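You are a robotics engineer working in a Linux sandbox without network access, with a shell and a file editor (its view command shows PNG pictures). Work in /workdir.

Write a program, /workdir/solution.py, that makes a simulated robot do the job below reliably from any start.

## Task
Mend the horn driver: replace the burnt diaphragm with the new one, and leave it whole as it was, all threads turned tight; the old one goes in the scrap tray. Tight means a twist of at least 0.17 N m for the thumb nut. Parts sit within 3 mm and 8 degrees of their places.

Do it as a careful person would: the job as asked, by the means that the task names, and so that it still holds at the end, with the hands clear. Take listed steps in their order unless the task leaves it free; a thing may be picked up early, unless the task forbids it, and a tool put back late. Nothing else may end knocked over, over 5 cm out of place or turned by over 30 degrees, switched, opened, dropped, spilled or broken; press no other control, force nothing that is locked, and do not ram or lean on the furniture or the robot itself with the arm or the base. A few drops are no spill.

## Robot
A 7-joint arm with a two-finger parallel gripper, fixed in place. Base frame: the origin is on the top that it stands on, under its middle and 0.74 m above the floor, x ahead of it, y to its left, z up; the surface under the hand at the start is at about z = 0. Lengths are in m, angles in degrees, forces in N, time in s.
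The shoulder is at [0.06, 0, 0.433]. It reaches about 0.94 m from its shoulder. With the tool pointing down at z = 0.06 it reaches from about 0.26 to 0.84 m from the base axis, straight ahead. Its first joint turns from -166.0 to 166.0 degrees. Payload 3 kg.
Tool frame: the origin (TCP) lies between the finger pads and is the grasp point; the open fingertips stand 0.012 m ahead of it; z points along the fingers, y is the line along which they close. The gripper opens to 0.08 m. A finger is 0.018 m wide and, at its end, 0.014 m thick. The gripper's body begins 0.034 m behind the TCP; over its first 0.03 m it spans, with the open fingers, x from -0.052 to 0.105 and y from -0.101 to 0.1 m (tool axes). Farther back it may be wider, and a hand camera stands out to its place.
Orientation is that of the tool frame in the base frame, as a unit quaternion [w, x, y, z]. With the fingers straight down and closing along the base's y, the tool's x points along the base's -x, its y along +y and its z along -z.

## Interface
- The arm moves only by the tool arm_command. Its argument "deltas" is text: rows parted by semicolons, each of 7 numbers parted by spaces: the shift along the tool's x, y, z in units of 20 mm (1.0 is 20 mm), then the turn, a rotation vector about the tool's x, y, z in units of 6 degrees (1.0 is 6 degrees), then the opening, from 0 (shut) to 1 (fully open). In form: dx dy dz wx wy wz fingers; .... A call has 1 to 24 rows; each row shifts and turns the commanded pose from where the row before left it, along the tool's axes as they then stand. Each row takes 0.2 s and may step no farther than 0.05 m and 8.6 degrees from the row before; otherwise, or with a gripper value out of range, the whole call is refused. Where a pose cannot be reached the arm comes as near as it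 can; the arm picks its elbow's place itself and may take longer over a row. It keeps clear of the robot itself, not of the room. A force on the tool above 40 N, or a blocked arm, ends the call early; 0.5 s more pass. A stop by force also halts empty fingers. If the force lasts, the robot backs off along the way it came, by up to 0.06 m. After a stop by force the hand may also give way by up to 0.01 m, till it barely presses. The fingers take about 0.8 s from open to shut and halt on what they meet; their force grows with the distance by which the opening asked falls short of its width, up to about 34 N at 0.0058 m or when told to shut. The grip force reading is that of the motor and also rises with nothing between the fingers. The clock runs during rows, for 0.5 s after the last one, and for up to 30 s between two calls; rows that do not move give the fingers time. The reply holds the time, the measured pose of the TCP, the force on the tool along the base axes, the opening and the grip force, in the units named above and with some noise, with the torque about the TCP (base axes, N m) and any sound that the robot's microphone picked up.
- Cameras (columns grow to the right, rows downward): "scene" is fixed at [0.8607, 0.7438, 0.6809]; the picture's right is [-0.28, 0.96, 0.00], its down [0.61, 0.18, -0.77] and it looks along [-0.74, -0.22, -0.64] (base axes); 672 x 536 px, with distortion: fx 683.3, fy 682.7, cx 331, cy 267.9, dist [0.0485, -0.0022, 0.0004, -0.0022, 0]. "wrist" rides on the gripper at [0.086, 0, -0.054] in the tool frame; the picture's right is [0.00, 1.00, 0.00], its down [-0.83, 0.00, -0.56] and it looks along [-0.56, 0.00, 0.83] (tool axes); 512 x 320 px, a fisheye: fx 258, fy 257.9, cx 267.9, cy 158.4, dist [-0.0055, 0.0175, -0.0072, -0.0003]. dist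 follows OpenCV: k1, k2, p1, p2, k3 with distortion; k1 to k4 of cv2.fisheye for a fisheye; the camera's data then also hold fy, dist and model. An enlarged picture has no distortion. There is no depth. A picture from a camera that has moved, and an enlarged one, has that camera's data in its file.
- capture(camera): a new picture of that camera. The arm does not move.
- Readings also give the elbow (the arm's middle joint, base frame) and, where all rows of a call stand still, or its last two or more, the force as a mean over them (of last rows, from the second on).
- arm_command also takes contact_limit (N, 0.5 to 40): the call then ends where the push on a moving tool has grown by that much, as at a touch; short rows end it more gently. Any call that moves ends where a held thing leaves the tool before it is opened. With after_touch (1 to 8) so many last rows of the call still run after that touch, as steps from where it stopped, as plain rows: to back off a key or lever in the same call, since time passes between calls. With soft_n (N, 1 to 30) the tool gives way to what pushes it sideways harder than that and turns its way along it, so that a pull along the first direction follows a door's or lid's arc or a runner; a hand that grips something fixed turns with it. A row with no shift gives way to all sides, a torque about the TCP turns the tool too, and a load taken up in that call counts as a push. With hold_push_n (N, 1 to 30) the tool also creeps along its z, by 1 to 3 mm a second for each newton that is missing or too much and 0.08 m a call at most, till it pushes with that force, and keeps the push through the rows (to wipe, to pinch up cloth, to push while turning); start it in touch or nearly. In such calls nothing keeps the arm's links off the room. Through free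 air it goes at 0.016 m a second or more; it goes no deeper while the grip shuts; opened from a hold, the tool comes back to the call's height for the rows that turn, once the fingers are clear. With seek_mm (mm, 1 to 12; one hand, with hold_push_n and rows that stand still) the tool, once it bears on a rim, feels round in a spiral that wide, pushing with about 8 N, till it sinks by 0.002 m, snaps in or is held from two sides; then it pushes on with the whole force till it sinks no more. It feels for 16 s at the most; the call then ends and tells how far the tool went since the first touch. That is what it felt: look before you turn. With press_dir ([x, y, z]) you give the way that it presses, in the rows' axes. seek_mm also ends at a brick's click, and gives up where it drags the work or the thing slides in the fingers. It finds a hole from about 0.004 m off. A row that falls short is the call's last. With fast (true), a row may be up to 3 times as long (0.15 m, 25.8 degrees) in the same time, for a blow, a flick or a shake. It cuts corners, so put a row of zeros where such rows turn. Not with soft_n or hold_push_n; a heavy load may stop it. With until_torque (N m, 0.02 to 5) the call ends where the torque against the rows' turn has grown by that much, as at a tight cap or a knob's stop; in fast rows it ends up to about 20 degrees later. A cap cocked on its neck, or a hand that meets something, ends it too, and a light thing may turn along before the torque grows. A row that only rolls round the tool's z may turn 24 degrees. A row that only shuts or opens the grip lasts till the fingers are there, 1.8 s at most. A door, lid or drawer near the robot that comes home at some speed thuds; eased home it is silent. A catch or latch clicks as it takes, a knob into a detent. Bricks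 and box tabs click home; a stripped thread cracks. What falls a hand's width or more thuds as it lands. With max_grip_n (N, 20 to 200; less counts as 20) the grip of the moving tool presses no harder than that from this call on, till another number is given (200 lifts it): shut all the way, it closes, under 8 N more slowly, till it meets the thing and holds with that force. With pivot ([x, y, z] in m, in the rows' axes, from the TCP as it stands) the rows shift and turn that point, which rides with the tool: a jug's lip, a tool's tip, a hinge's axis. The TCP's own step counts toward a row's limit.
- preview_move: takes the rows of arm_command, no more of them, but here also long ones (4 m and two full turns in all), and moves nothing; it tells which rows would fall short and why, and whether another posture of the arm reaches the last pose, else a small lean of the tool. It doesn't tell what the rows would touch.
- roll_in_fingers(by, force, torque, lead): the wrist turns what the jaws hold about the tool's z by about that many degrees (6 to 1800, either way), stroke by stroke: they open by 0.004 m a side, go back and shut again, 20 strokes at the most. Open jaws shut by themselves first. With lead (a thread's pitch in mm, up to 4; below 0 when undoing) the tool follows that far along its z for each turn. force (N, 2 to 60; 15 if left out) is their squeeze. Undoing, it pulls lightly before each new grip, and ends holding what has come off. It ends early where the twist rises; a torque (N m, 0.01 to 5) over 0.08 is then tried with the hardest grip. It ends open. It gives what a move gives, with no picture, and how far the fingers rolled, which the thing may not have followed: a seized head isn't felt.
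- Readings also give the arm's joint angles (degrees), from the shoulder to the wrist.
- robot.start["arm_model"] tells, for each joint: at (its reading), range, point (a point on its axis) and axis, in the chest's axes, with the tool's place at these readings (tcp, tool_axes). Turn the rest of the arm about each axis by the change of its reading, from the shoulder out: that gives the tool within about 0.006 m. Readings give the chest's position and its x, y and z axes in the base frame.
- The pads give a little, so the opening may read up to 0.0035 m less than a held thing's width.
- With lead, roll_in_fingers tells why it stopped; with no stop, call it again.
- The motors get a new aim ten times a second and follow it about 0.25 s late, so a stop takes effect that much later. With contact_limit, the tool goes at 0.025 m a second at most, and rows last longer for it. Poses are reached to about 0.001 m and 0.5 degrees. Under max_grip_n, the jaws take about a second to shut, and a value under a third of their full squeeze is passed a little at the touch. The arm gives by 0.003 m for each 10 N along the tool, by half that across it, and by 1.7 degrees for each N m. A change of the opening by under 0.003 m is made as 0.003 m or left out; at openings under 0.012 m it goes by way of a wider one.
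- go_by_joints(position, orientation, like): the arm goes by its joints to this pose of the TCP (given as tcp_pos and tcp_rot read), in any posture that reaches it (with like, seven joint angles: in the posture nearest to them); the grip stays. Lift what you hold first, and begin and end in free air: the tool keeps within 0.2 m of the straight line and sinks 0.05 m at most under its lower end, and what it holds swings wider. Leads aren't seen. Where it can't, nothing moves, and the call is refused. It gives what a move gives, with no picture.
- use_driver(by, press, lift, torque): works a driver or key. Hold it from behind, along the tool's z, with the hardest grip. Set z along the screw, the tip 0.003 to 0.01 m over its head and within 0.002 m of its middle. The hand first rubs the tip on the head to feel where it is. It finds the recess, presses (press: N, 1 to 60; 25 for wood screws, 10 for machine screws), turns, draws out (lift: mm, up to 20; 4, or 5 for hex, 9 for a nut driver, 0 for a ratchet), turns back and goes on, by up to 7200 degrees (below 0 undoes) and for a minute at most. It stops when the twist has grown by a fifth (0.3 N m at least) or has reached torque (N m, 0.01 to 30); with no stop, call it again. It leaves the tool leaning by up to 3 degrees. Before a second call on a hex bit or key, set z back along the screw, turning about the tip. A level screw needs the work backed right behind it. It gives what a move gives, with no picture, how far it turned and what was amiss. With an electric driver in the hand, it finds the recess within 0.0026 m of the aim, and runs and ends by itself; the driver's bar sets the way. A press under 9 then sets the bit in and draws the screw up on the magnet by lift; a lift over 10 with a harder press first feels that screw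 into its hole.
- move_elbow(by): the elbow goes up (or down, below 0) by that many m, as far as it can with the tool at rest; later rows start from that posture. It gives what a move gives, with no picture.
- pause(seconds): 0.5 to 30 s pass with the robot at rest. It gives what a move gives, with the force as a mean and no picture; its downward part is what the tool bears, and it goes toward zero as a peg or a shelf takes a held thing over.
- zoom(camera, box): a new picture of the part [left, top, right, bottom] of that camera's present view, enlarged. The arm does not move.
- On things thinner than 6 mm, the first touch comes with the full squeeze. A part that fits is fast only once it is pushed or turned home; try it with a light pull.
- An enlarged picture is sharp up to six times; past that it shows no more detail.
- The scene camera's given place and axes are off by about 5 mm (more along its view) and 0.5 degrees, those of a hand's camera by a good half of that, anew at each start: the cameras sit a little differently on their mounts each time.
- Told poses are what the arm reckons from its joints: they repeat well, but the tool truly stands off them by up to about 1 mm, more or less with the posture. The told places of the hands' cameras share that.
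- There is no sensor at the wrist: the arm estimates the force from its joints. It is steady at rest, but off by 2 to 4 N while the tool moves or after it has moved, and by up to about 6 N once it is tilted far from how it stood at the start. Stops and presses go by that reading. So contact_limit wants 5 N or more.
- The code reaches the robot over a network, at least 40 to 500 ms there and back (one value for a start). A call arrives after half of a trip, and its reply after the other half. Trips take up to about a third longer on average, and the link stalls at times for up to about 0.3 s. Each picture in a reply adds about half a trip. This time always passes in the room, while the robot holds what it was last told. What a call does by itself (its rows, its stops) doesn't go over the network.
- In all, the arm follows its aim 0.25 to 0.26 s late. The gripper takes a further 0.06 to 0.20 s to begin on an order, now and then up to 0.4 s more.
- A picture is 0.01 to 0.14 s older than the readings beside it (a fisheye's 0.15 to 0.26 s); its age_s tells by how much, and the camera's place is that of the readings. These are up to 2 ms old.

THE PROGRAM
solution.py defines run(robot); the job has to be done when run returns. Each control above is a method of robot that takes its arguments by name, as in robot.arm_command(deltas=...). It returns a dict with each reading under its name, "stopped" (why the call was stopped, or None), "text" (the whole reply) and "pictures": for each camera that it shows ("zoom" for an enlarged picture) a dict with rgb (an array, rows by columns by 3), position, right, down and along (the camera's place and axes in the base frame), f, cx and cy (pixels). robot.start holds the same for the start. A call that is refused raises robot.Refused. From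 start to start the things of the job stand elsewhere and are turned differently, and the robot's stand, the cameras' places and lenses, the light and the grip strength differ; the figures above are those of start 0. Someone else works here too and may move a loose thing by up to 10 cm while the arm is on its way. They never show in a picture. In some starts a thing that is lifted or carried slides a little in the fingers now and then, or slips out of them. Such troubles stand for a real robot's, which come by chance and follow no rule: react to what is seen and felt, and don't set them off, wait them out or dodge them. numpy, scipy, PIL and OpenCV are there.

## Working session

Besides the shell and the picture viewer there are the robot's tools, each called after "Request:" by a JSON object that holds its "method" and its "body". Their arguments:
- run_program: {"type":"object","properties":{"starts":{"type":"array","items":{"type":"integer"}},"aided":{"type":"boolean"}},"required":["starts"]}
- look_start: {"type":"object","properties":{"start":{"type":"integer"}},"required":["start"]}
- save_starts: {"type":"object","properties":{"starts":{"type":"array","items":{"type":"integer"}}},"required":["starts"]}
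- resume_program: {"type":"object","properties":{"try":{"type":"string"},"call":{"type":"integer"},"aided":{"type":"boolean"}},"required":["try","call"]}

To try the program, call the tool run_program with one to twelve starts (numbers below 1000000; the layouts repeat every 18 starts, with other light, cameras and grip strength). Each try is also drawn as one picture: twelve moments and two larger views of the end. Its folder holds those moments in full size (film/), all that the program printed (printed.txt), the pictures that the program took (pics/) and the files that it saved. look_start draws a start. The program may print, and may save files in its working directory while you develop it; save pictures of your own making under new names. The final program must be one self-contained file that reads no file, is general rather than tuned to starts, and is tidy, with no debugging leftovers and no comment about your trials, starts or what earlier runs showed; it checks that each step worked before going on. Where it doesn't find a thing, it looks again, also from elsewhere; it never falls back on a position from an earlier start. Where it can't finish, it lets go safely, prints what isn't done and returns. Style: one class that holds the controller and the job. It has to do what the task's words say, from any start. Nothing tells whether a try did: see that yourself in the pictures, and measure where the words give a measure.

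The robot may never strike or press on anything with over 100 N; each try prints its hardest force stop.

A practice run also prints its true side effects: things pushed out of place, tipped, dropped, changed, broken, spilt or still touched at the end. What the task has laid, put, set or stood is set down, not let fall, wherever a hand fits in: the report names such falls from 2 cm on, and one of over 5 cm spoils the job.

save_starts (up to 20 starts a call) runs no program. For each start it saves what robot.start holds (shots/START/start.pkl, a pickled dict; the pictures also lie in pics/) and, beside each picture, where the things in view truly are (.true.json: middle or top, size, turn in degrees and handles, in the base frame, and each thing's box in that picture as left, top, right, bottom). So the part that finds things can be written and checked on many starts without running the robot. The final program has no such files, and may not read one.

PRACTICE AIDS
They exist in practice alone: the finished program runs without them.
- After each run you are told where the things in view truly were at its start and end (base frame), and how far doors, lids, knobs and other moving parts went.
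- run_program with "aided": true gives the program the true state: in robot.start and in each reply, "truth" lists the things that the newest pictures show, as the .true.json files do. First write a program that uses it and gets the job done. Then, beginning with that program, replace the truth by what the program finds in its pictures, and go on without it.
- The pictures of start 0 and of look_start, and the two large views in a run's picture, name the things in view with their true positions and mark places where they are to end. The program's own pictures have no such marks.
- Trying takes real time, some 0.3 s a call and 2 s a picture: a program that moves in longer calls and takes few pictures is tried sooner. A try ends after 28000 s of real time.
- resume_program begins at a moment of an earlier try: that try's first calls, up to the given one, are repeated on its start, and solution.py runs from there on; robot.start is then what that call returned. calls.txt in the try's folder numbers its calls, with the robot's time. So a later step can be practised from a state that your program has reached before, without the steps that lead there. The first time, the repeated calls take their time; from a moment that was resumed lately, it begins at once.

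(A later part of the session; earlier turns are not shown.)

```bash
    def locate(self, name):
        """Finds a loose part, measures it from two sides and notes its place."""
        kind = kind_of(name)
        last, axes = self.places.get(name, (None, np.eye(3)))
        radius = np.linalg.norm(rim_points(PARTS[kind]['shape']), axis=1).max() + 0.012
        on_driver = PARTS['cover']['seat'] - 0.008 if 'cover' in self.fitted else MAGNET_TOP
        for near in self.sightings(name, last):
            over_driver = apart(near, self.driver[0]) < 0.09
            if not self.hover(at_height(near, 0.06 if over_driver else 0.015), 0.1):
                continue
            view = self.wide('wrist')
            self.see_cork(view, near)
            found = self.patches(view, name, 0, near, 0.2)
            found += [(score + 0.5, centre, turn) for score, centre, turn in
                      self.patches(view, name, on_driver, near, 0.2) if apart(centre, self.driver[0]) < 0.065]
            for _, centre, _ in sorted(found, key=lambda patch: 2 * apart(patch[1], near) - patch[0])[:2]:
                if apart(centre, near) > 0.02 and not self.hover(centre, 0.1):
                    continue
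                near, views = centre, [self.close_up(centre, radius)]
                self.hover(centre, 0.1, unlike=self.aim[3])
                views.append(self.close_up(centre, radius))
                place, support = self.fit_loose(kind, views, centre, angle_of(axes[:, 0]))
                if support > 0.4:
                    if kind == 'new':
                        self.see_cork(self.wide('wrist'), centre)
                    self.note(name, place)
                    return
        raise LookupError(f'the {name} is not to be seen')

    def measure_held(self):
        """Measures how the part sits in the fingers, between which it can only slide and swivel."""
        part, tool = PARTS[kind_of(self.held)], tool_axes(self.pose)
        shape, place = part['shape'], self.held_place(self.pose)
        views = [self.close_up(place[0], np.linalg.norm(rim_points(shape), axis=1).max() + 0.006)]
        freedom = [0.003, 0.0004, 0.003, 0.006, 0.1, 0.006]
        place, _ = self.fit(round_pieces(shape), place, views, freedom, COARSE[2:], True, tool)
        place, _ = self.fit(round_pieces(shape), place, views, freedom, MEDIUM + FINE[1:], frame=tool)
        if part['period']:
            turn = self.turned_to_fit(shape, place, views, np.arange(-15, 15, 0.5))
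            place, freedom[5] = (place[0], place[1] @ about_z(turn)), 0.03
        (centre, axes), support = self.fit(shape, place, views, freedom, FINE, frame=tool)
        if support < 0.25:
            raise LookupError(f'the {self.held} does not show well in the fingers')
        self.in_hand = tool.T @ (centre - self.pose[:3]), tool.T @ axes

    def held_place(self, pose):
        tool = tool_axes(pose)
        return pose[:3] + tool @ self.in_hand[0], tool @ self.in_hand[1]

    def survey(self):
        """Finds the driver and what stands round it, and corrects the hand camera on the driver."""
        scene = self.view(self.robot.start['pictures']['scene'], 'scene')
        self.wide('wrist')
        guesses = [centre for _, centre, _ in self.patches(scene, 'cover', MAGNET_TOP)]
        self.move(pose_of(at_height(self.aim, max(self.aim[2], 0.33)), self.aim[3]))
        for near in self.sightings('cover', guesses[0] if guesses else None, MAGNET_TOP):
            if not self.hover(at_height(near, 0), 0.33, bearing(near)):
                continue
            del self.balance['wrist']
            above = self.wide('wrist')
            found = [centre for score, centre, _ in self.patches(above, 'cover', MAGNET_TOP, near, 0.2)
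                     if score > 0.35]
            if found:
                break
        else:
            raise LookupError('the driver is not to be seen')
        centre, scene = found[0], self.wide('scene')
        for _, seen, _ in self.patches(scene, 'cover', MAGNET_TOP)[:1]:
            if apart(seen, centre) < 0.04:
                self.scene_shift += centre - seen
                self.place_camera(scene)
        self.find_leaflet([scene], centre)
        self.bodies['magnet'] = [post(centre, 0.07, 0.09)]

        views, self.table_views = [], [scene, above]
        for turn, height, aside in ((0, 0.17, 0.035), (-70, 0.135, 0), (10, 0.12, 0), (90, 0.14, -0.03),
                                    (170, 0.12, 0), (170, 0.16, 0.03)):
            turn += bearing(centre)
            self.travel(pose_of(at_height(centre, height) + aside * heading(turn + 90), turn))
            views.append(self.close_up(at_height(centre, 0.066), 0.072))
            if height > 0.13:
                self.table_views.append(self.wide('wrist'))
        if not self.fit_driver(views, centre, calibrate=True):
            raise LookupError('the driver does not show well')
        for view in self.table_views:
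            self.place_camera(view)
        self.find_leaflet(self.table_views, centre)
        self.see_cork(scene, centre - 0 * UP)
        self.see_tray(scene, 0.4)
        for score, seen, _ in self.patches(scene, 'new')[:1]:
            if score > 0.15:
                self.note('new', (seen, np.eye(3)))
E
cat > src/d_job.py <<'E'

    # ---------------------------------------------------------------- handling parts

    def plan_grasp(self, name):
        """The best pose at which to close the fingers round a part."""
        kind = kind_of(name)
        part, (centre, axes), options = PARTS[kind], self.places[name], []
        pitches = [0] if name in self.fitted else np.arange(-180, 180, 7.5)
        for turn in np.arange(0, 360, 5):
            awkward = 0
            if kind == 'cover':
                awkward = 2 * abs(wrap(turn + 90, 120))     # one hole is to face the camera
            elif kind == 'new':
                off = abs(wrap(turn - 90, 60))              # the fingers are to pass between the studs
                awkward = 0.1 * off if off <= 10 else 15
            for pitch in pitches:
                tool = axes @ about_z(turn) @ FINGERS_DOWN @ spin([0, np.radians(pitch), 0])
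                if tool[2, 2] > -0.6:
                    continue
                for shallower in (0, 0.002, 0.004):
                    pose = pose_with(centre - (part['depth'] + shallower) * tool[:, 2], tool)
                    cost = (awkward + 0.8 * abs(pitch) + 0.3 * np.linalg.norm(pose[4:]) + 2000 * shallower
                            + 0.01 * abs(pose[3] - self.aim[3]))
                    options.append((cost, pose))
        pose = self.choose(options, part['width'] + 0.01, ignore=name)
        if pose is None:
            raise LookupError(f'the hand does not get at the {name}')
        return pose

    def pick(self, name):
        """Takes a part from the driver, or from wherever it lies, and lifts it."""
        part = PARTS[kind_of(name)]
        if name in self.fitted:
            self.see_driver()
        else:
            self.locate(name)
        grasp, place = self.plan_grasp(name), self.places[name]
        self.set_opening(part['width'] + 0.01)
        self.travel(backed(grasp, 0.045))
        shape = round_pieces(part['shape'])
        view = self.close_up(place[0], np.linalg.norm(rim_points(shape), axis=1).max() + 0.006)
        (centre, _), support = self.fit(shape, place, [view], [0.003, 0.003, 0, 0, 0, 0], MEDIUM + FINE)
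        if support < 0.3 or apart(centre, place[0]) > 0.002:
            raise LookupError(f'the {name} is no longer where it was')
        self.settle(backed(grasp, 0.02), 0.0005)
        if self.move(backed(self.aim, -0.02), 0.003, contact_limit=7):
            raise LookupError(f'the fingers met something beside the {name}')
        self.set_opening(0)
        if abs(self.opening - part['width'] + 0.001) > 0.003:
            raise LookupError(f'the fingers did not close on the {name}')
        self.take(name, place)
        if self.move(raised(self.aim, 0.02), 0.002, contact_limit=12):
            self.let_go()
            raise LookupError(f'the {name} does not come free')
        self.fitted.discard(name)
        self.move(raised(self.aim, 0.008), rest=2)
        self.measure_held()

    def take(self, name, place):
        """Notes that the fingers hold the part that is at this place."""
        tool = tool_axes(self.pose)
        self.held, self.in_hand = name, (tool.T @ (place[0] - self.pose[:3]) * [1, 0, 1], tool.T @ place[1])
        del self.bodies[name]

    def let_go(self):
        """Notes that the part is no longer held, and where it was last."""
        name, self.held = self.held, None
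        self.note(name, self.held_place(self.pose))
        return name

    def release(self):
        width = PARTS[kind_of(self.let_go())]['width']
        self.set_opening(width + 0.01)
        self.move(backed(self.aim, 0.045), 0.01, rest=2)

    def lower(self, goal, entry=0.0):
        """Lowers the held part until it touches; tells how far above the goal that was."""
        start = raised(goal, entry + 0.004)
        self.travel(raised(start, 0.012))
        if not self.move(start, 0.004, rest=1, contact_limit=8):
            self.settle(start)
            self.move(raised(self.aim, -entry - 0.0075), 0.001, contact_limit=6)
        return self.pose[2] - goal[2]

    def free_spots(self, name):
        """Points of bare table near the driver with room for a part and for the hand, best first."""
        radius = PARTS[kind_of(name)]['shape'][name in NUTS][4]
        spots = np.vstack([self.driver[0] + out * heading(np.arange(0, 360, 8))
                           for out in np.arange(0.13, 0.3, 0.015)])
        rings = spots[:, None] + np.vstack([share * (radius + 0.03) * heading(np.arange(0, 360, 30))
                                            for share in (0.1, 0.55, 1.0)])
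        bare = np.max([sample(view, mask_of(view, 'table'), rings) for view in self.table_views], 0).mean(1)
        costs = apart(spots, self.driver[0]) + np.maximum(0.97 - bare, 0) * 3
        costs += 5 * np.maximum(np.abs(apart(spots, SHOULDER) - 0.52) - 0.17, 0)
        for other, bodies in self.bodies.items():
            wanted = {'magnet': 0.075, 'leaflet': 0.16, 'stand': 0.13, 'new': 0.1}.get(other, 0.05)
            if other != name and other not in self.fitted:
                gaps = np.min([gap_to(body, spots) for body in bodies], 0) - radius
                costs += 5 * np.maximum(wanted - gaps, 0) + 10 * (gaps < 0.015)
        return spots[np.argsort(costs)[:1]]

    def plan_set_down(self, points, width):
        """The pose that stands the held part on one of these points, as upright as the arm can."""
        centre, axes = self.in_hand
        rims, options = centre + rim_points(PARTS[kind_of(self.held)]['shape']) @ axes.T, []
        own_lean = lean_of(FINGERS_DOWN @ axes[:, 2])
        leans = [UPRIGHT] + [heading(way)[:2] * lean for lean in range(8, 50, 8) for way in range(0, 360, 30)]
        for turn in bearing(points[0]) + np.arange(TURN_RANGE[0] + 5, TURN_RANGE[1], 10):
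            for lean in [-about_z(turn)[:2, :2] @ own_lean, *leans]:
                tool = tool_axes(pose_of(points[0], turn, lean))
                cost = tilt_of(tool @ axes) + 0.02 * abs(turn - self.aim[3])
                over = at_height(-tool @ centre, -(rims @ tool[2]).min())
                options += [(cost + 200 * apart(point, points[0]), pose_of(point + over, turn, lean))
                            for point in points]
        pose = self.choose(options, width)
        if pose is None:
            raise LookupError(f'there is no way to set the {self.held} down')
        return pose

    def park(self):
        """Stands the held part on a free spot of the table."""
        name = self.held
        goal = self.plan_set_down(self.free_spots(name), PARTS[kind_of(name)]['width'] + 0.01)
        if self.lower(goal) > 0.005:
            self.bodies[f'obstacle {len(self.bodies)}'] = [post(goal, 0.03, self.pose[2] - goal[2])]
            raise LookupError(f'the {name} met something on its way down')
        self.release()

    def shows_at(self, name, place):
        """Whether a part stands at this place, under the hand; notes it exactly if so."""
        shape = PARTS[kind_of(name)]['shape']
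        views = [self.close_up(place[0], np.linalg.norm(rim_points(shape), axis=1).max() + 0.008)]
        place, _ = self.fit(round_pieces(shape), place, views, [0.003, 0.003, 0, 0, 0, 0], MEDIUM)
        place, support = self.fit(shape, place, views, [0.003, 0.003, 0, 0, 0, 0.03], FINE)
        if support > 0.4:
            self.note(name, place)
        return support > 0.4

    def plan_seating(self, name):
        """The pose that brings the held part home on the driver, or None if this hold won't do."""
        part, (centre, axes), (target, seat) = PARTS[kind_of(name)], self.in_hand, self.seat_of(name)
        foot, askew = part['shape'][0][2] * UP, tilt_of(FINGERS_DOWN @ axes)
        if askew > (5 if name in NUTS else 12):
            return None
        if name in NUTS:
            target = target + THREAD_LENGTH * UP
            tools = [about_z(bearing(target) + STROKE[1]) @ FINGERS_DOWN]
        else:
            tools = [seat @ about_z(turn) @ axes.T for turn in range(0, 360, part['period'])]
        options = []
        for index, tool in enumerate(tools):
            if askew < 1.5:
                tool = about_z(pose_with(target, tool)[3]) @ FINGERS_DOWN
            pose = pose_with(target + foot - tool @ (centre + axes @ foot), tool)
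            options.append((5 * (index > 0) * (name == 'cover') + 0.01 * abs(pose[3] - self.aim[3]), pose))
        return self.choose(options, part['width'] + 0.004)

    def seat(self, name):
        """Fetches a part and lowers it onto its pins or studs; it is still held afterwards."""
        entry = PARTS[kind_of(name)]['entry']
        for _ in range(4):
            if name == 'cover':
                self.see_driver()
            self.pick(name)
            goal = self.plan_seating(name)
            if goal is not None:
                break
            self.park()
        else:
            raise LookupError(f'no hold on the {name} suits its seat')
        for nudge in (0, 0, *(0.0007 * heading(np.array([0, 180, 90, 270])))):
            if name == 'cover':
                self.travel(raised(goal, entry + 0.016))
            else:
                self.see_driver(goal[3])
            self.measure_held()
            goal = self.plan_seating(name)
            if goal is None:
                break
            goal[:3] += nudge
            above = self.lower(goal, entry)
            if abs(above) < 0.002:
                return
            self.move(raised(goal, entry + 0.016), 0.005)
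        raise LookupError(f'the {name} does not go home')

    # ---------------------------------------------------------------- threads

    def reach_nut(self, name, turn):
        """Brings the open fingers round a nut on its stud; returns the stud's point for the TCP."""
        self.set_opening(NUT_OPENING)
        self.see_driver(bearing(self.driver[0]) + turn)
        point = at_height(self.seat_of(name)[0], NUT_GRIP_HEIGHT)
        start = pose_of(point + 0.025 * UP, bearing(point) + turn)
        self.travel(start)
        self.settle(start, 0.0005)
        if self.move(raised(self.aim, -0.025), 0.003, contact_limit=7):
            raise LookupError(f'the fingers met something beside the {name}')
        return self.aim[:3].copy()

    def stroke(self, point, start, end, pull, regrip=True):
        """Takes a new hold of a nut at one turn and rolls to another, pulling or pressing lightly."""
        def roll(at, first, last):
            count = int(np.ceil(abs(last - first) / 24.001))
            return [pose_of(at, turn, self.aim[4:]) for turn in np.linspace(first, last, count + 1)[1:]]

        start, end = bearing(point) + start, bearing(point) + end
        rest = pose_of(point, self.aim[3], self.aim[4:])
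        back = [rest, *roll(point, self.aim[3], start)] if regrip else []
        hold = pose_of(point, start, self.aim[4:])
        forth = [hold, raised(hold, pull), *roll(point + pull * UP, start, end)]
        grips = [self.grip] + [NUT_OPENING / FULL_OPENING] * len(back) + [0] * len(forth)
        stopped = self.send([rest, *back, *forth], grips)
        if stopped or abs(self.opening - PARTS['nut']['width'] + 0.001) > 0.003:
            raise LookupError('the fingers lost the nut' + (f': {stopped}' if stopped else ''))

    def unscrew(self, name):
        """Undoes a nut and lifts it off its stud."""
        point = self.reach_nut(name, STROKE[0])
        for count in range(18):
            self.stroke(point, *STROKE, 0.0025)
            if self.aim[2] - self.pose[2] < 0.001 or count >= 10:
                self.take(name, (self.pose[:3] - 0.0005 * UP, np.eye(3)))
                self.fitted.discard(name)
                if not self.move(raised(self.aim, 0.008), 0.001, contact_limit=6):
                    self.move(raised(self.aim, 0.025), 0.01, rest=2)
                    return self.measure_held()
                self.let_go()
                self.fitted.add(name)
        raise LookupError(f'the {name} does not come off')

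    def leave_nut(self):
        self.set_opening(NUT_OPENING)
        self.move(raised(self.aim, 0.03), 0.01)

    # ---------------------------------------------------------------- the steps

    def put_aside(self, name):
        """Takes a nut or the cover off the driver and stands it on the table."""
        for _ in range(4):
            if name in NUTS and name in self.fitted:
                self.unscrew(name)
            else:
                self.pick(name)
            self.park()
            centre, axes = self.places[name]
            upright = about_z(angle_of(axes[:, 0]))
            if self.shows_at(name, (at_height(centre, -PARTS[kind_of(name)]['shape'][0][2]), upright)):
                return
        raise LookupError(f'the {name} does not stay upright')

    def find_tray(self):
        for near in self.sightings('tray', None if self.tray is None else self.tray[0]):
            if self.hover(at_height(near, 0.02), 0.13) and self.see_tray(self.wide('wrist'), 0.35):
                return
        raise LookupError('the scrap tray is not to be seen')

    def scrap_burnt(self):
        """Sets the burnt diaphragm down in the scrap tray."""
        self.find_tray()
        self.pick('burnt')
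        for _ in range(3):
            centre, turn = self.tray
            offsets = lattice([0, -0.01, 0.01, -0.02, 0.02], [0, -0.01, 0.01], [0])[:, :3]
            goal = self.plan_set_down(centre + offsets @ about_z(turn).T, PARTS['burnt']['width'] + 0.01)
            self.travel(raised(goal, 0.06))
            if not self.see_tray(self.wide('scene'), 0.5) or apart(self.tray[0], centre) < 0.02:
                break
        if self.lower(goal) > 0.005:
            raise LookupError('the burnt diaphragm met something on its way into the tray')
        self.release()
        self.locate('burnt')
        inside = np.abs(about_z(self.tray[1]).T @ (self.places['burnt'][0] - self.tray[0]))
        if (inside > [TRAY[0] - 0.015, TRAY[1] - 0.015, 0.02]).any():
            raise LookupError('the burnt diaphragm is not in the tray')

    def put_on(self, name):
        """Puts the new diaphragm or the cover on the driver."""
        self.seat(name)
        self.release()
        self.fitted.add(name)
        self.hover(at_height(self.driver[0], 0.06), 0.08)
        if not self.fit_driver([self.close_up(at_height(self.driver[0], 0.06), 0.068)]):
            self.fitted.discard(name)
            raise LookupError(f'the {name} does not sit right')

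    def start_nut(self, name):
        """Sets a nut on its stud and runs it down."""
        if name in self.fitted:
            point = self.reach_nut(name, STROKE[1])
        else:
            self.seat(name)
            self.let_go()
            self.fitted.add(name)
            self.stroke(self.aim[:3].copy(), STROKE[1], STROKE[0], -0.001, regrip=False)
            point = at_height(self.seat_of(name)[0], NUT_GRIP_HEIGHT)
        for count in range(8):
            self.stroke(point, STROKE[1], STROKE[0], -0.001 if count < 2 else 0)
        self.move(raised(self.aim, 0.0025), rest=1)
        taken = self.aim[2] - self.pose[2] > 0.0012
        self.move(raised(self.aim, -0.0025))
        self.leave_nut()
        if not taken:
            self.fitted.discard(name)
            raise LookupError(f'the thread of the {name} has not taken')

    def tighten(self, name):
        """Turns a nut until the wrist feels the twist that makes it tight."""
        point = self.reach_nut(name, STROKE[1])
        for _ in range(3):
            self.stroke(point, STROKE[1], STROKE[0], 0)
        for _ in range(4):
            self.set_opening(NUT_OPENING)
            self.move(pose_of(point + 0.0005 * UP, self.aim[3]))
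            self.read(self.robot.roll_in_fingers(by=400, force=20, torque=TIGHT, lead=1.0))
            self.aim = self.pose.copy()
            if 'torque' in str(self.reply['stopped']):
                return self.leave_nut()
        raise LookupError(f'the {name} does not get tight')

    def recover(self):
        """Frees the hand: what it holds is stood on the table, and it draws back."""
        self.aim = self.pose.copy()
        if self.held:
            self.move(raised(self.aim, 0.03), 0.01)
            self.park()
        else:
            self.set_opening(min(self.opening + 0.008, FULL_OPENING))
            self.move(backed(self.aim, 0.045 * (self.aim[2] < 0.12)), 0.01)

    def attempt(self, step, *arguments):
        """Carries out a step, beginning it anew after a mishap."""
        for count in range(6):
            try:
                if count:
                    self.recover()
                return step(*arguments)
            except (LookupError, self.robot.Refused) as trouble:
                print(f'{trouble}; trying again')
        raise RuntimeError('it failed again and again')

    def withdraw(self):
        """Lets go safely and lifts the hand clear."""
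        self.attempt(self.recover)
        self.move(pose_of(at_height(self.aim, max(self.aim[2], 0.22)), self.aim[3]))

    def run(self):
        steps = [('find the driver', self.survey)]
        steps += [(f'take off the {name}', self.put_aside, name) for name in (*NUTS, 'cover')]
        steps += [('put the burnt diaphragm in the scrap tray', self.scrap_burnt),
                  ('fit the new diaphragm', self.put_on, 'new'), ('fit the cover', self.put_on, 'cover')]
        steps += [(f'screw on the {name}', self.start_nut, name) for name in NUTS]
        steps += [(f'tighten the {name}', self.tighten, name) for name in NUTS]
        try:
            while steps:
                self.attempt(*steps[0][1:])
                steps.pop(0)
            print('The driver is mended.')
        except RuntimeError as trouble:
            print(f'Stopped, as {trouble}. Not done: ' + ', '.join(step[0] for step in steps))
        self.withdraw()
E
cat > src/z_dev.py <<'E'


import pickle, time, traceback, functools
np.set_printoptions(suppress=True, linewidth=200, precision=2)
_out = []
_print = print
def print(*a):
    line = ' '.join(str(x) for x in a); _out.append(line); open('log.txt', 'a').write(line + '\n')
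class Proxy:
    def __init__(s, r): s.r = r; s.n = 0; s.truth = r.start.get('truth', []); s.start = r.start; s.Refused = r.Refused; s.t = 0; s.file = None
    def __getattr__(s, k):
        def f(**kw):
            s.n += 1; rep = getattr(s.r, k)(**kw)
            if rep.get('truth'): s.truth = rep['truth']
            s.t = rep.get('time_s', s.t)
            if rep.get('stopped'): print('   !', s.n, k, str(rep['stopped'])[:70], 'F', rep.get('force'))
            if k == 'preview_move' and str(rep.get('would fall short')) not in ('None', 'none', 'no'): print('   preview', str(rep.get('would fall short'))[:130])
            if k == 'roll_in_fingers': print('   rolled', rep.get('fingers rolled'))
            return rep
        return f
TN = {'cover': 'driver cover', 'new': 'new diaphragm', 'burnt': 'burnt diaphragm', 'nut': 'thumb nut', 'magnet': 'driver magnet'}
class Dev(HornDriverJob):
    saved = []
    def tr(s, kind, c):
        T = [t for t in s.robot.truth if t['name'] == TN[kind]]
        if not T: return ''
        t = min(T, key=lambda t: np.linalg.norm(np.array(t['centre']) - c))
        return 'true %s yaw %s tilt %s' % ((np.array(t['centre']) * 1000).round(), t['yaw'], t['tilt'])
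    def view(s, picture, camera):
        v = super().view(picture, camera); v['n'] = s.robot.n; return v
    def strip(s, views): return [{k: x for k, x in v.items() if not (isinstance(x, np.ndarray) and x.size > 100)} for v in views]
    def fit(s, shape, place, views, *a, **k):
        r = super().fit(shape, place, views, *a, **k); s.sup = r[1]; s.lastfit = (shape, r[0], s.strip(views), s.balance['wrist']); return r
    def keep(s, tag, extra=None):
        s.saved.append((tag, s.robot.n, *s.lastfit, s.sup, extra)); pickle.dump(s.saved, open('fits.pkl', 'wb'))
    def say(s, *a): print('[%d %ds]' % (s.robot.n, s.robot.t), *a)
    def pl(s, p): return '%s yaw %.1f tilt %.1f' % ((p[0] * 1000).round(1), angle_of(p[1][:, 0]), tilt_of(p[1]))
    def fit_driver(s, views, near=None, calibrate=False):
        ok = super().fit_driver(views, near, calibrate); p = s.lastfit[1]; s.keep('driver', (set(s.fitted), s.pins))
        s.say('driver', s.pl(p), 'sup %.2f' % s.sup, 'pins', s.pins, s.tr('magnet', p[0]))
        if calibrate: print('   mount', s.mount_shift * 1000, Rotation.from_matrix(s.mount_turn).as_rotvec(degrees=True))
        return ok
    def fit_loose(s, kind, views, centre, turn):
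        p, sup = super().fit_loose(kind, views, centre, turn); s.sup = sup; s.lastfit = (PARTS[kind]['shape'], p, *s.lastfit[2:]); s.keep('loose ' + kind, (centre, turn))
        s.say('loose', kind, s.pl(p), 'sup %.2f' % sup, s.tr(kind, p[0])); return p, sup
    def measure_held(s):
        before = s.held_place(s.pose)
        try: super().measure_held()
        finally:
            if s.held:
                s.keep('held ' + kind_of(s.held), (before, s.pose.copy())); c, A = s.in_hand; B = FINGERS_DOWN @ A
                s.say('held', s.held, (c * 1000).round(1), 'lean', lean_of(B[:, 2]).round(1), 'yaw %.1f' % angle_of(B[:, 0]), 'sup %.2f' % s.sup, 'open', s.opening)
    def shows_at(s, name, place):
        r = super().shows_at(name, place); s.keep('shows ' + kind_of(name)); s.say('shows', name, s.pl(s.lastfit[1]), 'sup %.2f' % s.sup, s.tr(kind_of(name), place[0])); return r
    def rel(s, p): return '%s turn-az %.0f lean %s' % ((p[:3] * 1000).round(1), p[3] - bearing(p[:3]), p[4:].round(1))
    def plan_grasp(s, name):
        p = super().plan_grasp(name); s.say('grasp', name, s.rel(p), 'gap %.1f' % (1000 * s.clearance(p, hand_points(PARTS[kind_of(name)]['width'] + 0.01), name))); return p
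    def take(s, name, place):
        super().take(name, place); s.say('take', name, 'precheck %.2f' % s.sup, 'open', s.opening, 'grip', s.reply['grip_force'], 'F', s.reply['force'])
    def lower(s, goal, entry=0.0):
        r = super().lower(goal, entry); s.say('lower', s.held, s.rel(goal), 'above %.1f' % (r * 1000), 'miss', ((s.pose - goal)[[0, 1, 3]] * [1000, 1000, 1]).round(1)); return r
    def stroke(s, *a, **k):
        super().stroke(*a, **k); open('log.txt', 'a').write('(%.1f %.0f %.2f)' % ((s.aim[2] - s.pose[2]) * 1000, s.reply['force'][2], s.reply['wrist_torque'][2]))
    def attempt(s, step, *a):
        state = {k: v for k, v in s.__dict__.items() if k not in ('robot', 'lastfit', 'reply', 'lens', 'table_views')}
        state['table_views'] = s.strip(s.table_views); pickle.dump(state, open('state_%d.pkl' % s.robot.n, 'wb'))
        s.say('== step', step.__name__, *a); return super().attempt(step, *a)
    def see_tray(s, view, least):
        r = super().see_tray(view, least); s.say('tray', r, s.tray and ((s.tray[0] * 1000).round(), round(s.tray[1]))); return r

def run(robot):
    job = Dev(Proxy(robot))
    try: job.run()
    except Exception: print(traceback.format_exc())
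    _print('\n'.join(l[:150] for l in _out if 'again' in l or 'mended' in l or 'Stopped' in l or 'Trace' in l)[-900:])
E
cat > build.sh <<'E'
cat src/a_head.py src/a2_shapes.py src/b_motion.py src/c_fit.py src/d_job.py src/${1:-z_dev}.py > solution.py && python3 -m pyflakes solution.py 2>/dev/null; python3 -c "import ast;ast.parse(open('solution.py').read())" && wc -l solution.py
E
sh build.sh
```

```text
/dev/vda        252G  1.8G   80G   3% /
1346 solution.py
```

```bash
cd /workdir && cat build.sh && cat src/a_head.py src/a2_shapes.py
```

```text
cat src/a_head.py src/a2_shapes.py src/b_motion.py src/c_fit.py src/d_job.py src/${1:-z_dev}.py > solution.py && python3 -m pyflakes solution.py 2>/dev/null; python3 -c "import ast;ast.parse(open('solution.py').read())" && wc -l solution.py
"""Replace the burnt diaphragm of a horn driver and close the driver again."""
import heapq

import cv2
import numpy as np
from scipy.ndimage import gaussian_filter1d
from scipy.spatial.transform import Rotation

UP = np.array([0.0, 0.0, 1.0])
UPRIGHT = (0.0, 0.0)
FINGERS_DOWN = np.diag([-1.0, 1.0, -1.0])
SHOULDER = np.array([0.06, 0.0, 0.433])
FULL_OPENING = 0.08
TURN_RANGE = (-95.0, 185.0)     # the hand's turn from its bearing that suits the last joint

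# Hue range (degrees), least and most saturation, after white balance.
COLOURS = {
    'red': (-18, 16, 0.42, 1.0),
    'blue': (195, 260, 0.25, 1.0),
    'yellow': (36, 56, 0.60, 1.0),
    'brass': (24, 62, 0.35, 1.0),
    'cork': (22, 38, 0.38, 0.72),
    'brown': (-10, 32, 0.16, 0.75),
}
# Colour, height at which it shows, and area, of the things as they are told in a wide picture.
LOOKS = {
    'cover': ('red', 0.012, 0.0108),
    'tray': ('yellow', 0.018, 0.0155),
    'cork': ('cork', 0.008, 0.0068),
    'new': ('blue', 0.010, 0.0025),
    'burnt': ('brown', 0.010, 0.0025),
    'nut': ('brass', 0.018, 0.0007),
    'pole': ('red', 0.0, 0.00053),
}
LEAFLET = (0.21, 0.0965, 0.265)  # half width, half depth, height
TRAY = (0.065, 0.055, 0.028, 0.004)  # half length, half width, height, floor

# A shape is a list of upright pieces (x, y, bottom, top, radius, colour); one without height is a
# circle on a face. A part's origin is the middle of the piece by which it is gripped.
STUDS = [(0.0, 0.046), (-0.03984, -0.023), (0.03984, -0.023)]
PIN_RADIUS = 0.02175
MAGNET_TOP, STUD_TOP = 0.049, 0.065


def diaphragm(colour):
    shape = [(0, 0, -0.00675, 0.00675, 0.026, colour), (0, 0, 0.00675, 0.00675, 0.0175, None)]
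    shape += [(x, 0, 0.00675, 0.00675, 0.0018, None) for x in (-PIN_RADIUS, PIN_RADIUS)]
    return dict(shape=shape, width=0.052, depth=0.0095, seat=0.05575, entry=0.007, period=180)


# width: in the jaws; depth: of the origin ahead of the TCP; seat: the origin's height when it is
# put on the driver; entry: how far it slides down its pins or studs; period: of its symmetry.
PARTS = {
    'nut': dict(shape=[(0, 0, -0.0255, -0.0055, 0.006, 'brass'), (0, 0, -0.0055, 0.0045, 0.0125, 'brass'),
                       (0, 0, 0.0055, 0.0055, 0.0115, None)],
                width=0.025, depth=0.0015, seat=0.0827, entry=0.003, period=None),
    'cover': dict(shape=[(0, 0, -0.013, -0.0083, 0.058, 'red'), (0, 0, -0.0083, 0.0078, 0.030, None),
                         *[(x, y, -0.0083, -0.0083, 0.0035, None) for x, y in STUDS]],
                  width=0.060, depth=0.007, seat=0.0653, entry=0.013, period=120),
    'new': diaphragm('blue'),
    'burnt': diaphragm('brown'),
}
NUTS = ('first nut', 'second nut', 'third nut')
THREAD_LENGTH = 0.0056          # how much higher than tight a nut stands when it is set on its stud
NUT_GRIP_HEIGHT = 0.089         # keeps the fingertips above the cover's boss
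NUT_OPENING = 0.034
STROKE = (-75.0, 165.0)         # the hand's turn from its bearing at the two ends of a stroke
TIGHT = 0.2                     # N m

COARSE = (0.010, 0.007, 0.005, 0.003)   # how far edges are looked for in the rounds of a fit
MEDIUM = (0.003, 0.002, 0.0015)
FINE = (0.0015, 0.001, 0.0007, 0.0007)


def about_z(degrees):
    return Rotation.from_euler('z', degrees, degrees=True).as_matrix()


def spin(vector):
    return Rotation.from_rotvec(vector).as_matrix()


def heading(degrees):
    a = np.radians(degrees)
    return np.stack([np.cos(a), np.sin(a), np.zeros_like(a)], -1)


def angle_of(vector):
    return np.degrees(np.arctan2(vector[1], vector[0]))


def wrap(degrees, period=360.0):
    return (degrees + period / 2) % period - period / 2


def unit(vectors):
    return vectors / np.maximum(np.linalg.norm(vectors, axis=-1, keepdims=True), 1e-12)


def at_height(point, z):
    return np.array([point[0], point[1], z])


def apart(a, b):
    """Horizontal distance."""
    return np.linalg.norm(np.asarray(a)[..., :2] - np.asarray(b)[..., :2], axis=-1)


def bearing(point):
    return angle_of(point - SHOULDER)


def lean_of(axis):
    """The level rotation vector, in degrees, that takes the vertical to this axis."""
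    return unit(np.cross(UP, axis))[:2] * np.degrees(np.arccos(np.clip(axis[2], -1, 1)))


def leaning(lean):
    return spin(np.radians([lean[0], lean[1], 0.0]))


def pose_of(point, turn, lean=UPRIGHT):
    """A tool pose is [x, y, z, turn about the vertical, lean x, lean y]."""
    return np.array([*point, turn, *lean], float)


def tool_axes(pose):
    return leaning(pose[4:]) @ about_z(pose[3]) @ FINGERS_DOWN


def backed(pose, distance):
    """The pose drawn back along the fingers."""
    return pose_of(pose[:3] - distance * tool_axes(pose)[:, 2], pose[3], pose[4:])


def between(start, goal, step):
    """Poses on the straight way to the goal, each at most one row from the last."""
    way = goal - start
    count = max(np.linalg.norm(way[:3]) / step, (abs(way[3]) + np.linalg.norm(way[4:])) / 8, 1)
    return np.linspace(start, goal, int(np.ceil(count)) + 1)[1:]


def raised(pose, height):
    return pose + [0, 0, height, 0, 0, 0]


def pose_with(point, axes):
    """The pose with these tool axes at this point, turned the way that the last joint allows."""
    lean = lean_of(-axes[:, 2])
    turn = wrap(angle_of(leaning(lean).T @ -axes[:, 0]) - bearing(point) - np.mean(TURN_RANGE))
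    return pose_of(point, bearing(point) + np.mean(TURN_RANGE) + turn, lean)


def tilt_of(axes):
    return np.degrees(np.arccos(np.clip(axes[2, 2], -1, 1)))


def lattice(xs, ys, zs, radius=0.0):
    return np.stack(np.meshgrid(xs, ys, zs, [radius]), -1).reshape(-1, 4)


def hand_points(width):
    """Balls (x, y, z, radius) in the tool frame that cover the hand at this opening."""
    balls = [lattice(np.linspace(-0.024, 0.024, 7), np.linspace(-0.101, 0.101, 26), [-0.034]),
             lattice([-0.034, 0.034], np.linspace(-0.102, 0.102, 11), [-0.06, -0.1]),
             lattice([-0.052, -0.044, -0.036], np.linspace(-0.018, 0.018, 5), [-0.039, -0.09]),
             lattice(np.linspace(0.07, 0.107, 6), np.linspace(-0.02, 0.02, 6), [-0.042, -0.09]),
             lattice([0], [0], [-0.15, -0.2, -0.25], 0.052),
             lattice([0], [-0.068], [-0.125], 0.024)]
    for out, z in ((0, 0.012), (0.007, 0.012), (0.014, 0.012), (0.015, 0), (0.027, -0.028)):
        balls.append(lattice([-0.009, -0.003, 0.003, 0.009], np.array([-1, 1]) * (width / 2 + out), [z]))
    return np.vstack(balls)


def wrist_of(pose):
    """Where the arm's wrist is at this tool pose."""
    along, out = tool_axes(pose)[:, 2], heading(bearing(pose[:3]))
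    return pose[:3] - 0.207 * along - 0.088 * unit(out - (out @ along) * along)


def project(view, points):
    """Pixel places of base-frame points; what the lens cannot see lands outside the picture."""
    v = (points - view['eye']) @ view['axes'].T
    off = np.maximum(np.hypot(v[..., 0], v[..., 1]), 1e-9)
    angle = np.arctan2(off, v[..., 2])
    k = view.get('dist')
    if view.get('model') == 'fisheye':
        seen = angle < 1.35
        a2 = angle ** 2
        scale = angle * (1 + a2 * (k[0] + a2 * (k[1] + a2 * (k[2] + a2 * k[3])))) / off
        x, y = v[..., 0] * scale, v[..., 1] * scale
    else:
        seen = angle < (1.2 if k is None else 0.85)
        depth = np.where(seen, v[..., 2], 1.0)
        x, y = v[..., 0] / depth, v[..., 1] / depth
        if k is not None:
            r2 = x * x + y * y
            scale = 1 + r2 * (k[0] + r2 * (k[1] + r2 * k[4]))
            x, y = (x * scale + 2 * k[2] * x * y + k[3] * (r2 + 2 * x * x),
                    y * scale + 2 * k[3] * x * y + k[2] * (r2 + 2 * y * y))
    pixels = np.stack([view['f'] * x + view['cx'], view.get('fy', view['f']) * y + view['cy']], -1)
    return np.where(seen[..., None], pixels, -99.0).astype(np.float32)


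def sample(view, image, points, outside=0.0):
    """An image's values at a two-dimensional array of base-frame points."""
    pixels = project(view, points)
    return cv2.remap(image.astype(np.float32, copy=False), pixels, None, cv2.INTER_LINEAR,
                     borderMode=cv2.BORDER_CONSTANT, borderValue=(outside,) * 3)


def mask_of(view, colour):
    """1 where the picture has this colour, else 0."""
    if colour not in view:
        hue, saturation, value = cv2.split(view['hsv'])
        if colour == 'table':
            mask = (saturation < 0.2) & (value > 0.45 * view['level']) & (value < 1.45 * view['level'])
        elif colour == 'paper':
            mask = (saturation < 0.3) & (value > 1.4 * view['level'])
        else:
            low, high, palest, deepest = COLOURS[colour]
            mask = (((hue - low) % 360 < high - low) & (saturation >= palest) & (saturation <= deepest)
                    & (value > 0.04))
        view[colour] = mask.astype(np.float32)
    return view[colour]


def level_grid(centre, half, step, z):
    line = np.arange(-half, half, step)
    x, y = np.meshgrid(centre[0] + line, centre[1] + line)
    return np.stack([x, y, np.full_like(x, z)], -1)


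def prism(centre, turn, halves, height):
    """An upright convex body as rows (normal, offset); halves: its faces' distances all round."""
    normals = heading(turn + np.arange(len(halves)) * 360.0 / len(halves))
    sides = np.column_stack([normals, normals @ at_height(centre, 0) + halves])
    return np.vstack([sides, [0, 0, 1, height]])


def post(centre, radius, height):
    return prism(centre, 0, [radius] * 12, height)


def tent(centre, turn):
    half_width, half_depth, height = LEAFLET
    body = prism(centre, turn, [half_depth, half_width] * 2, height)
    for face in (0, 2):
        body[face, 2] = half_depth / height
        body[face] /= np.linalg.norm(body[face, :3])
    return body


def gap_to(body, points):
    """About how far points lie outside a convex body; below zero inside it."""
    return (points @ body[:, :3].T - body[:, 3]).max(-1)


def kind_of(name):
    return 'nut' if name in NUTS else name


def shifted(shape, x, y, z):
    return [(px + x, py + y, bottom + z, top + z, *rest) for px, py, bottom, top, *rest in shape]


def round_pieces(shape):
    return [piece for piece in shape if piece[0] == piece[1] == 0]


def rim_points(shape):
    """Points round the rims of a shape's solid pieces."""
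    ring = heading(np.arange(0, 360, 15))
    return np.vstack([[x, y, z] + radius * ring for x, y, bottom, top, radius, _ in shape
                      if top > bottom for z in (bottom, top)])


def bodies_of(shape, centre, axes):
    """Upright posts that enclose a shape's solid pieces."""
    clouds = [centre + rim_points([piece]) @ axes.T for piece in shape if piece[3] > piece[2]]
    return [post(cloud.mean(0), max(apart(cloud, cloud.mean(0)).max(), 0.004), cloud[:, 2].max())
            for cloud in clouds]


def outlines(shape, eye):
    """The edges of a shape that an eye sees, all in the shape's frame.

    Returns their points, the directions across them, the piece of each, and which of them
    border on the background.
    """
    points, alongs, outs, pieces, borders = [], [], [], [], []

    def add(piece, places, along, out, border):
        points.append(places)
        alongs.append(np.broadcast_to(along, places.shape))
        outs.append(np.broadcast_to(out, places.shape))
        pieces.append(np.full(len(places), piece))
        borders.append(np.broadcast_to(border, len(places)))

    for piece, (x, y, bottom, top, radius, _) in enumerate(shape):
        middle = np.array([x, y, 0.0])
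        out = heading(np.linspace(0, 360, int(np.clip(radius * 2400, 16, 96)), endpoint=False))
        ring = middle + radius * out
        wall_seen = (((eye - ring) * out).sum(1) > 0) & (top > bottom)
        for z, side in ((top, 1), (bottom, -1))[:1 + (top > bottom)]:
            cap_seen = side * (eye[2] - z) > 0
            seen = wall_seen | cap_seen
            add(piece, (ring + z * UP)[seen], np.cross(UP, out[seen]), out[seen] + side * UP,
                (wall_seen != cap_seen)[seen])
        if top > bottom and apart(eye, middle) > radius:
            heights = np.arange(bottom + 0.001, top - 0.0005, 0.0015)[:, None]
            for side in (-1, 1):
                swing = side * np.degrees(np.arccos(radius / apart(eye, middle)))
                flank = heading(angle_of(eye - middle) + swing)
                add(piece, middle + radius * flank + heights * UP, UP, flank, True)
    points, alongs, outs, pieces, borders = map(np.concatenate, (points, alongs, outs, pieces, borders))

    sight = eye - points
    seen = np.ones(len(points), bool)
    for piece, (x, y, bottom, top, radius, _) in enumerate(shape):
        if top > bottom:
            rise = np.where(np.abs(sight[:, 2]) < 1e-9, 1e-9, sight[:, 2])
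            slab = np.sort([(z - points[:, 2]) / rise for z in (bottom + 0.0004, top - 0.0004)], 0)
            offset, level = points[:, :2] - [x, y], sight[:, :2]
            nearest = np.clip(-(offset * level).sum(1) / (level ** 2).sum(1), *np.maximum(slab, 0))
            inside = np.linalg.norm(offset + nearest[:, None] * level, axis=1) < radius + 0.0004
            seen &= ~(inside & (slab[1] > 0) & (pieces != piece))
    across = unit(np.cross(sight, alongs))
    across *= np.sign((across * outs).sum(1))[:, None]
    return points[seen], across[seen], pieces[seen], borders[seen]


def find_edges(view, image, points, across, reach, colour=False):
    """How far across each point the nearest clear edge lies, and how clear it is (0 to 1)."""
    offsets = np.linspace(-1.4 * reach, 1.4 * reach, 57)
    profile = sample(view, image, points[:, None] + offsets[:, None] * across[:, None], np.nan)
    slope = gaussian_filter1d(profile, 2.5, axis=1, order=1) * 2.5 * np.sqrt(2 * np.pi)
    if colour:
        clarity = np.nan_to_num(-slope - 0.25) / 0.4
    else:
        brightness = gaussian_filter1d(profile.max(2), 5, axis=1)
        clarity = np.nan_to_num(np.linalg.norm(slope, axis=2) / (brightness + 0.1) - 0.03) / 0.25
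    peaks = np.zeros(clarity.shape, bool)
    peaks[:, 8:-8] = (clarity[:, 8:-8] >= clarity[:, 7:-9]) & (clarity[:, 8:-8] > clarity[:, 9:-7])
    appeal = np.where(peaks, np.sqrt(np.maximum(clarity, 0)) * np.exp(-0.5 * (offsets / reach) ** 2), 0)
    best, rows = np.clip(appeal.argmax(1), 1, len(offsets) - 2), np.arange(len(points))
    before, peak, after = (clarity[rows, best + shift] for shift in (-1, 0, 1))
    nudge = 0.5 * (after - before) / np.maximum(2 * peak - before - after, 1e-6)
    return (offsets[best] + np.clip(nudge, -0.5, 0.5) * (offsets[1] - offsets[0]),
            np.clip(peak, 0, 1) * (appeal[rows, best] > 0))
```

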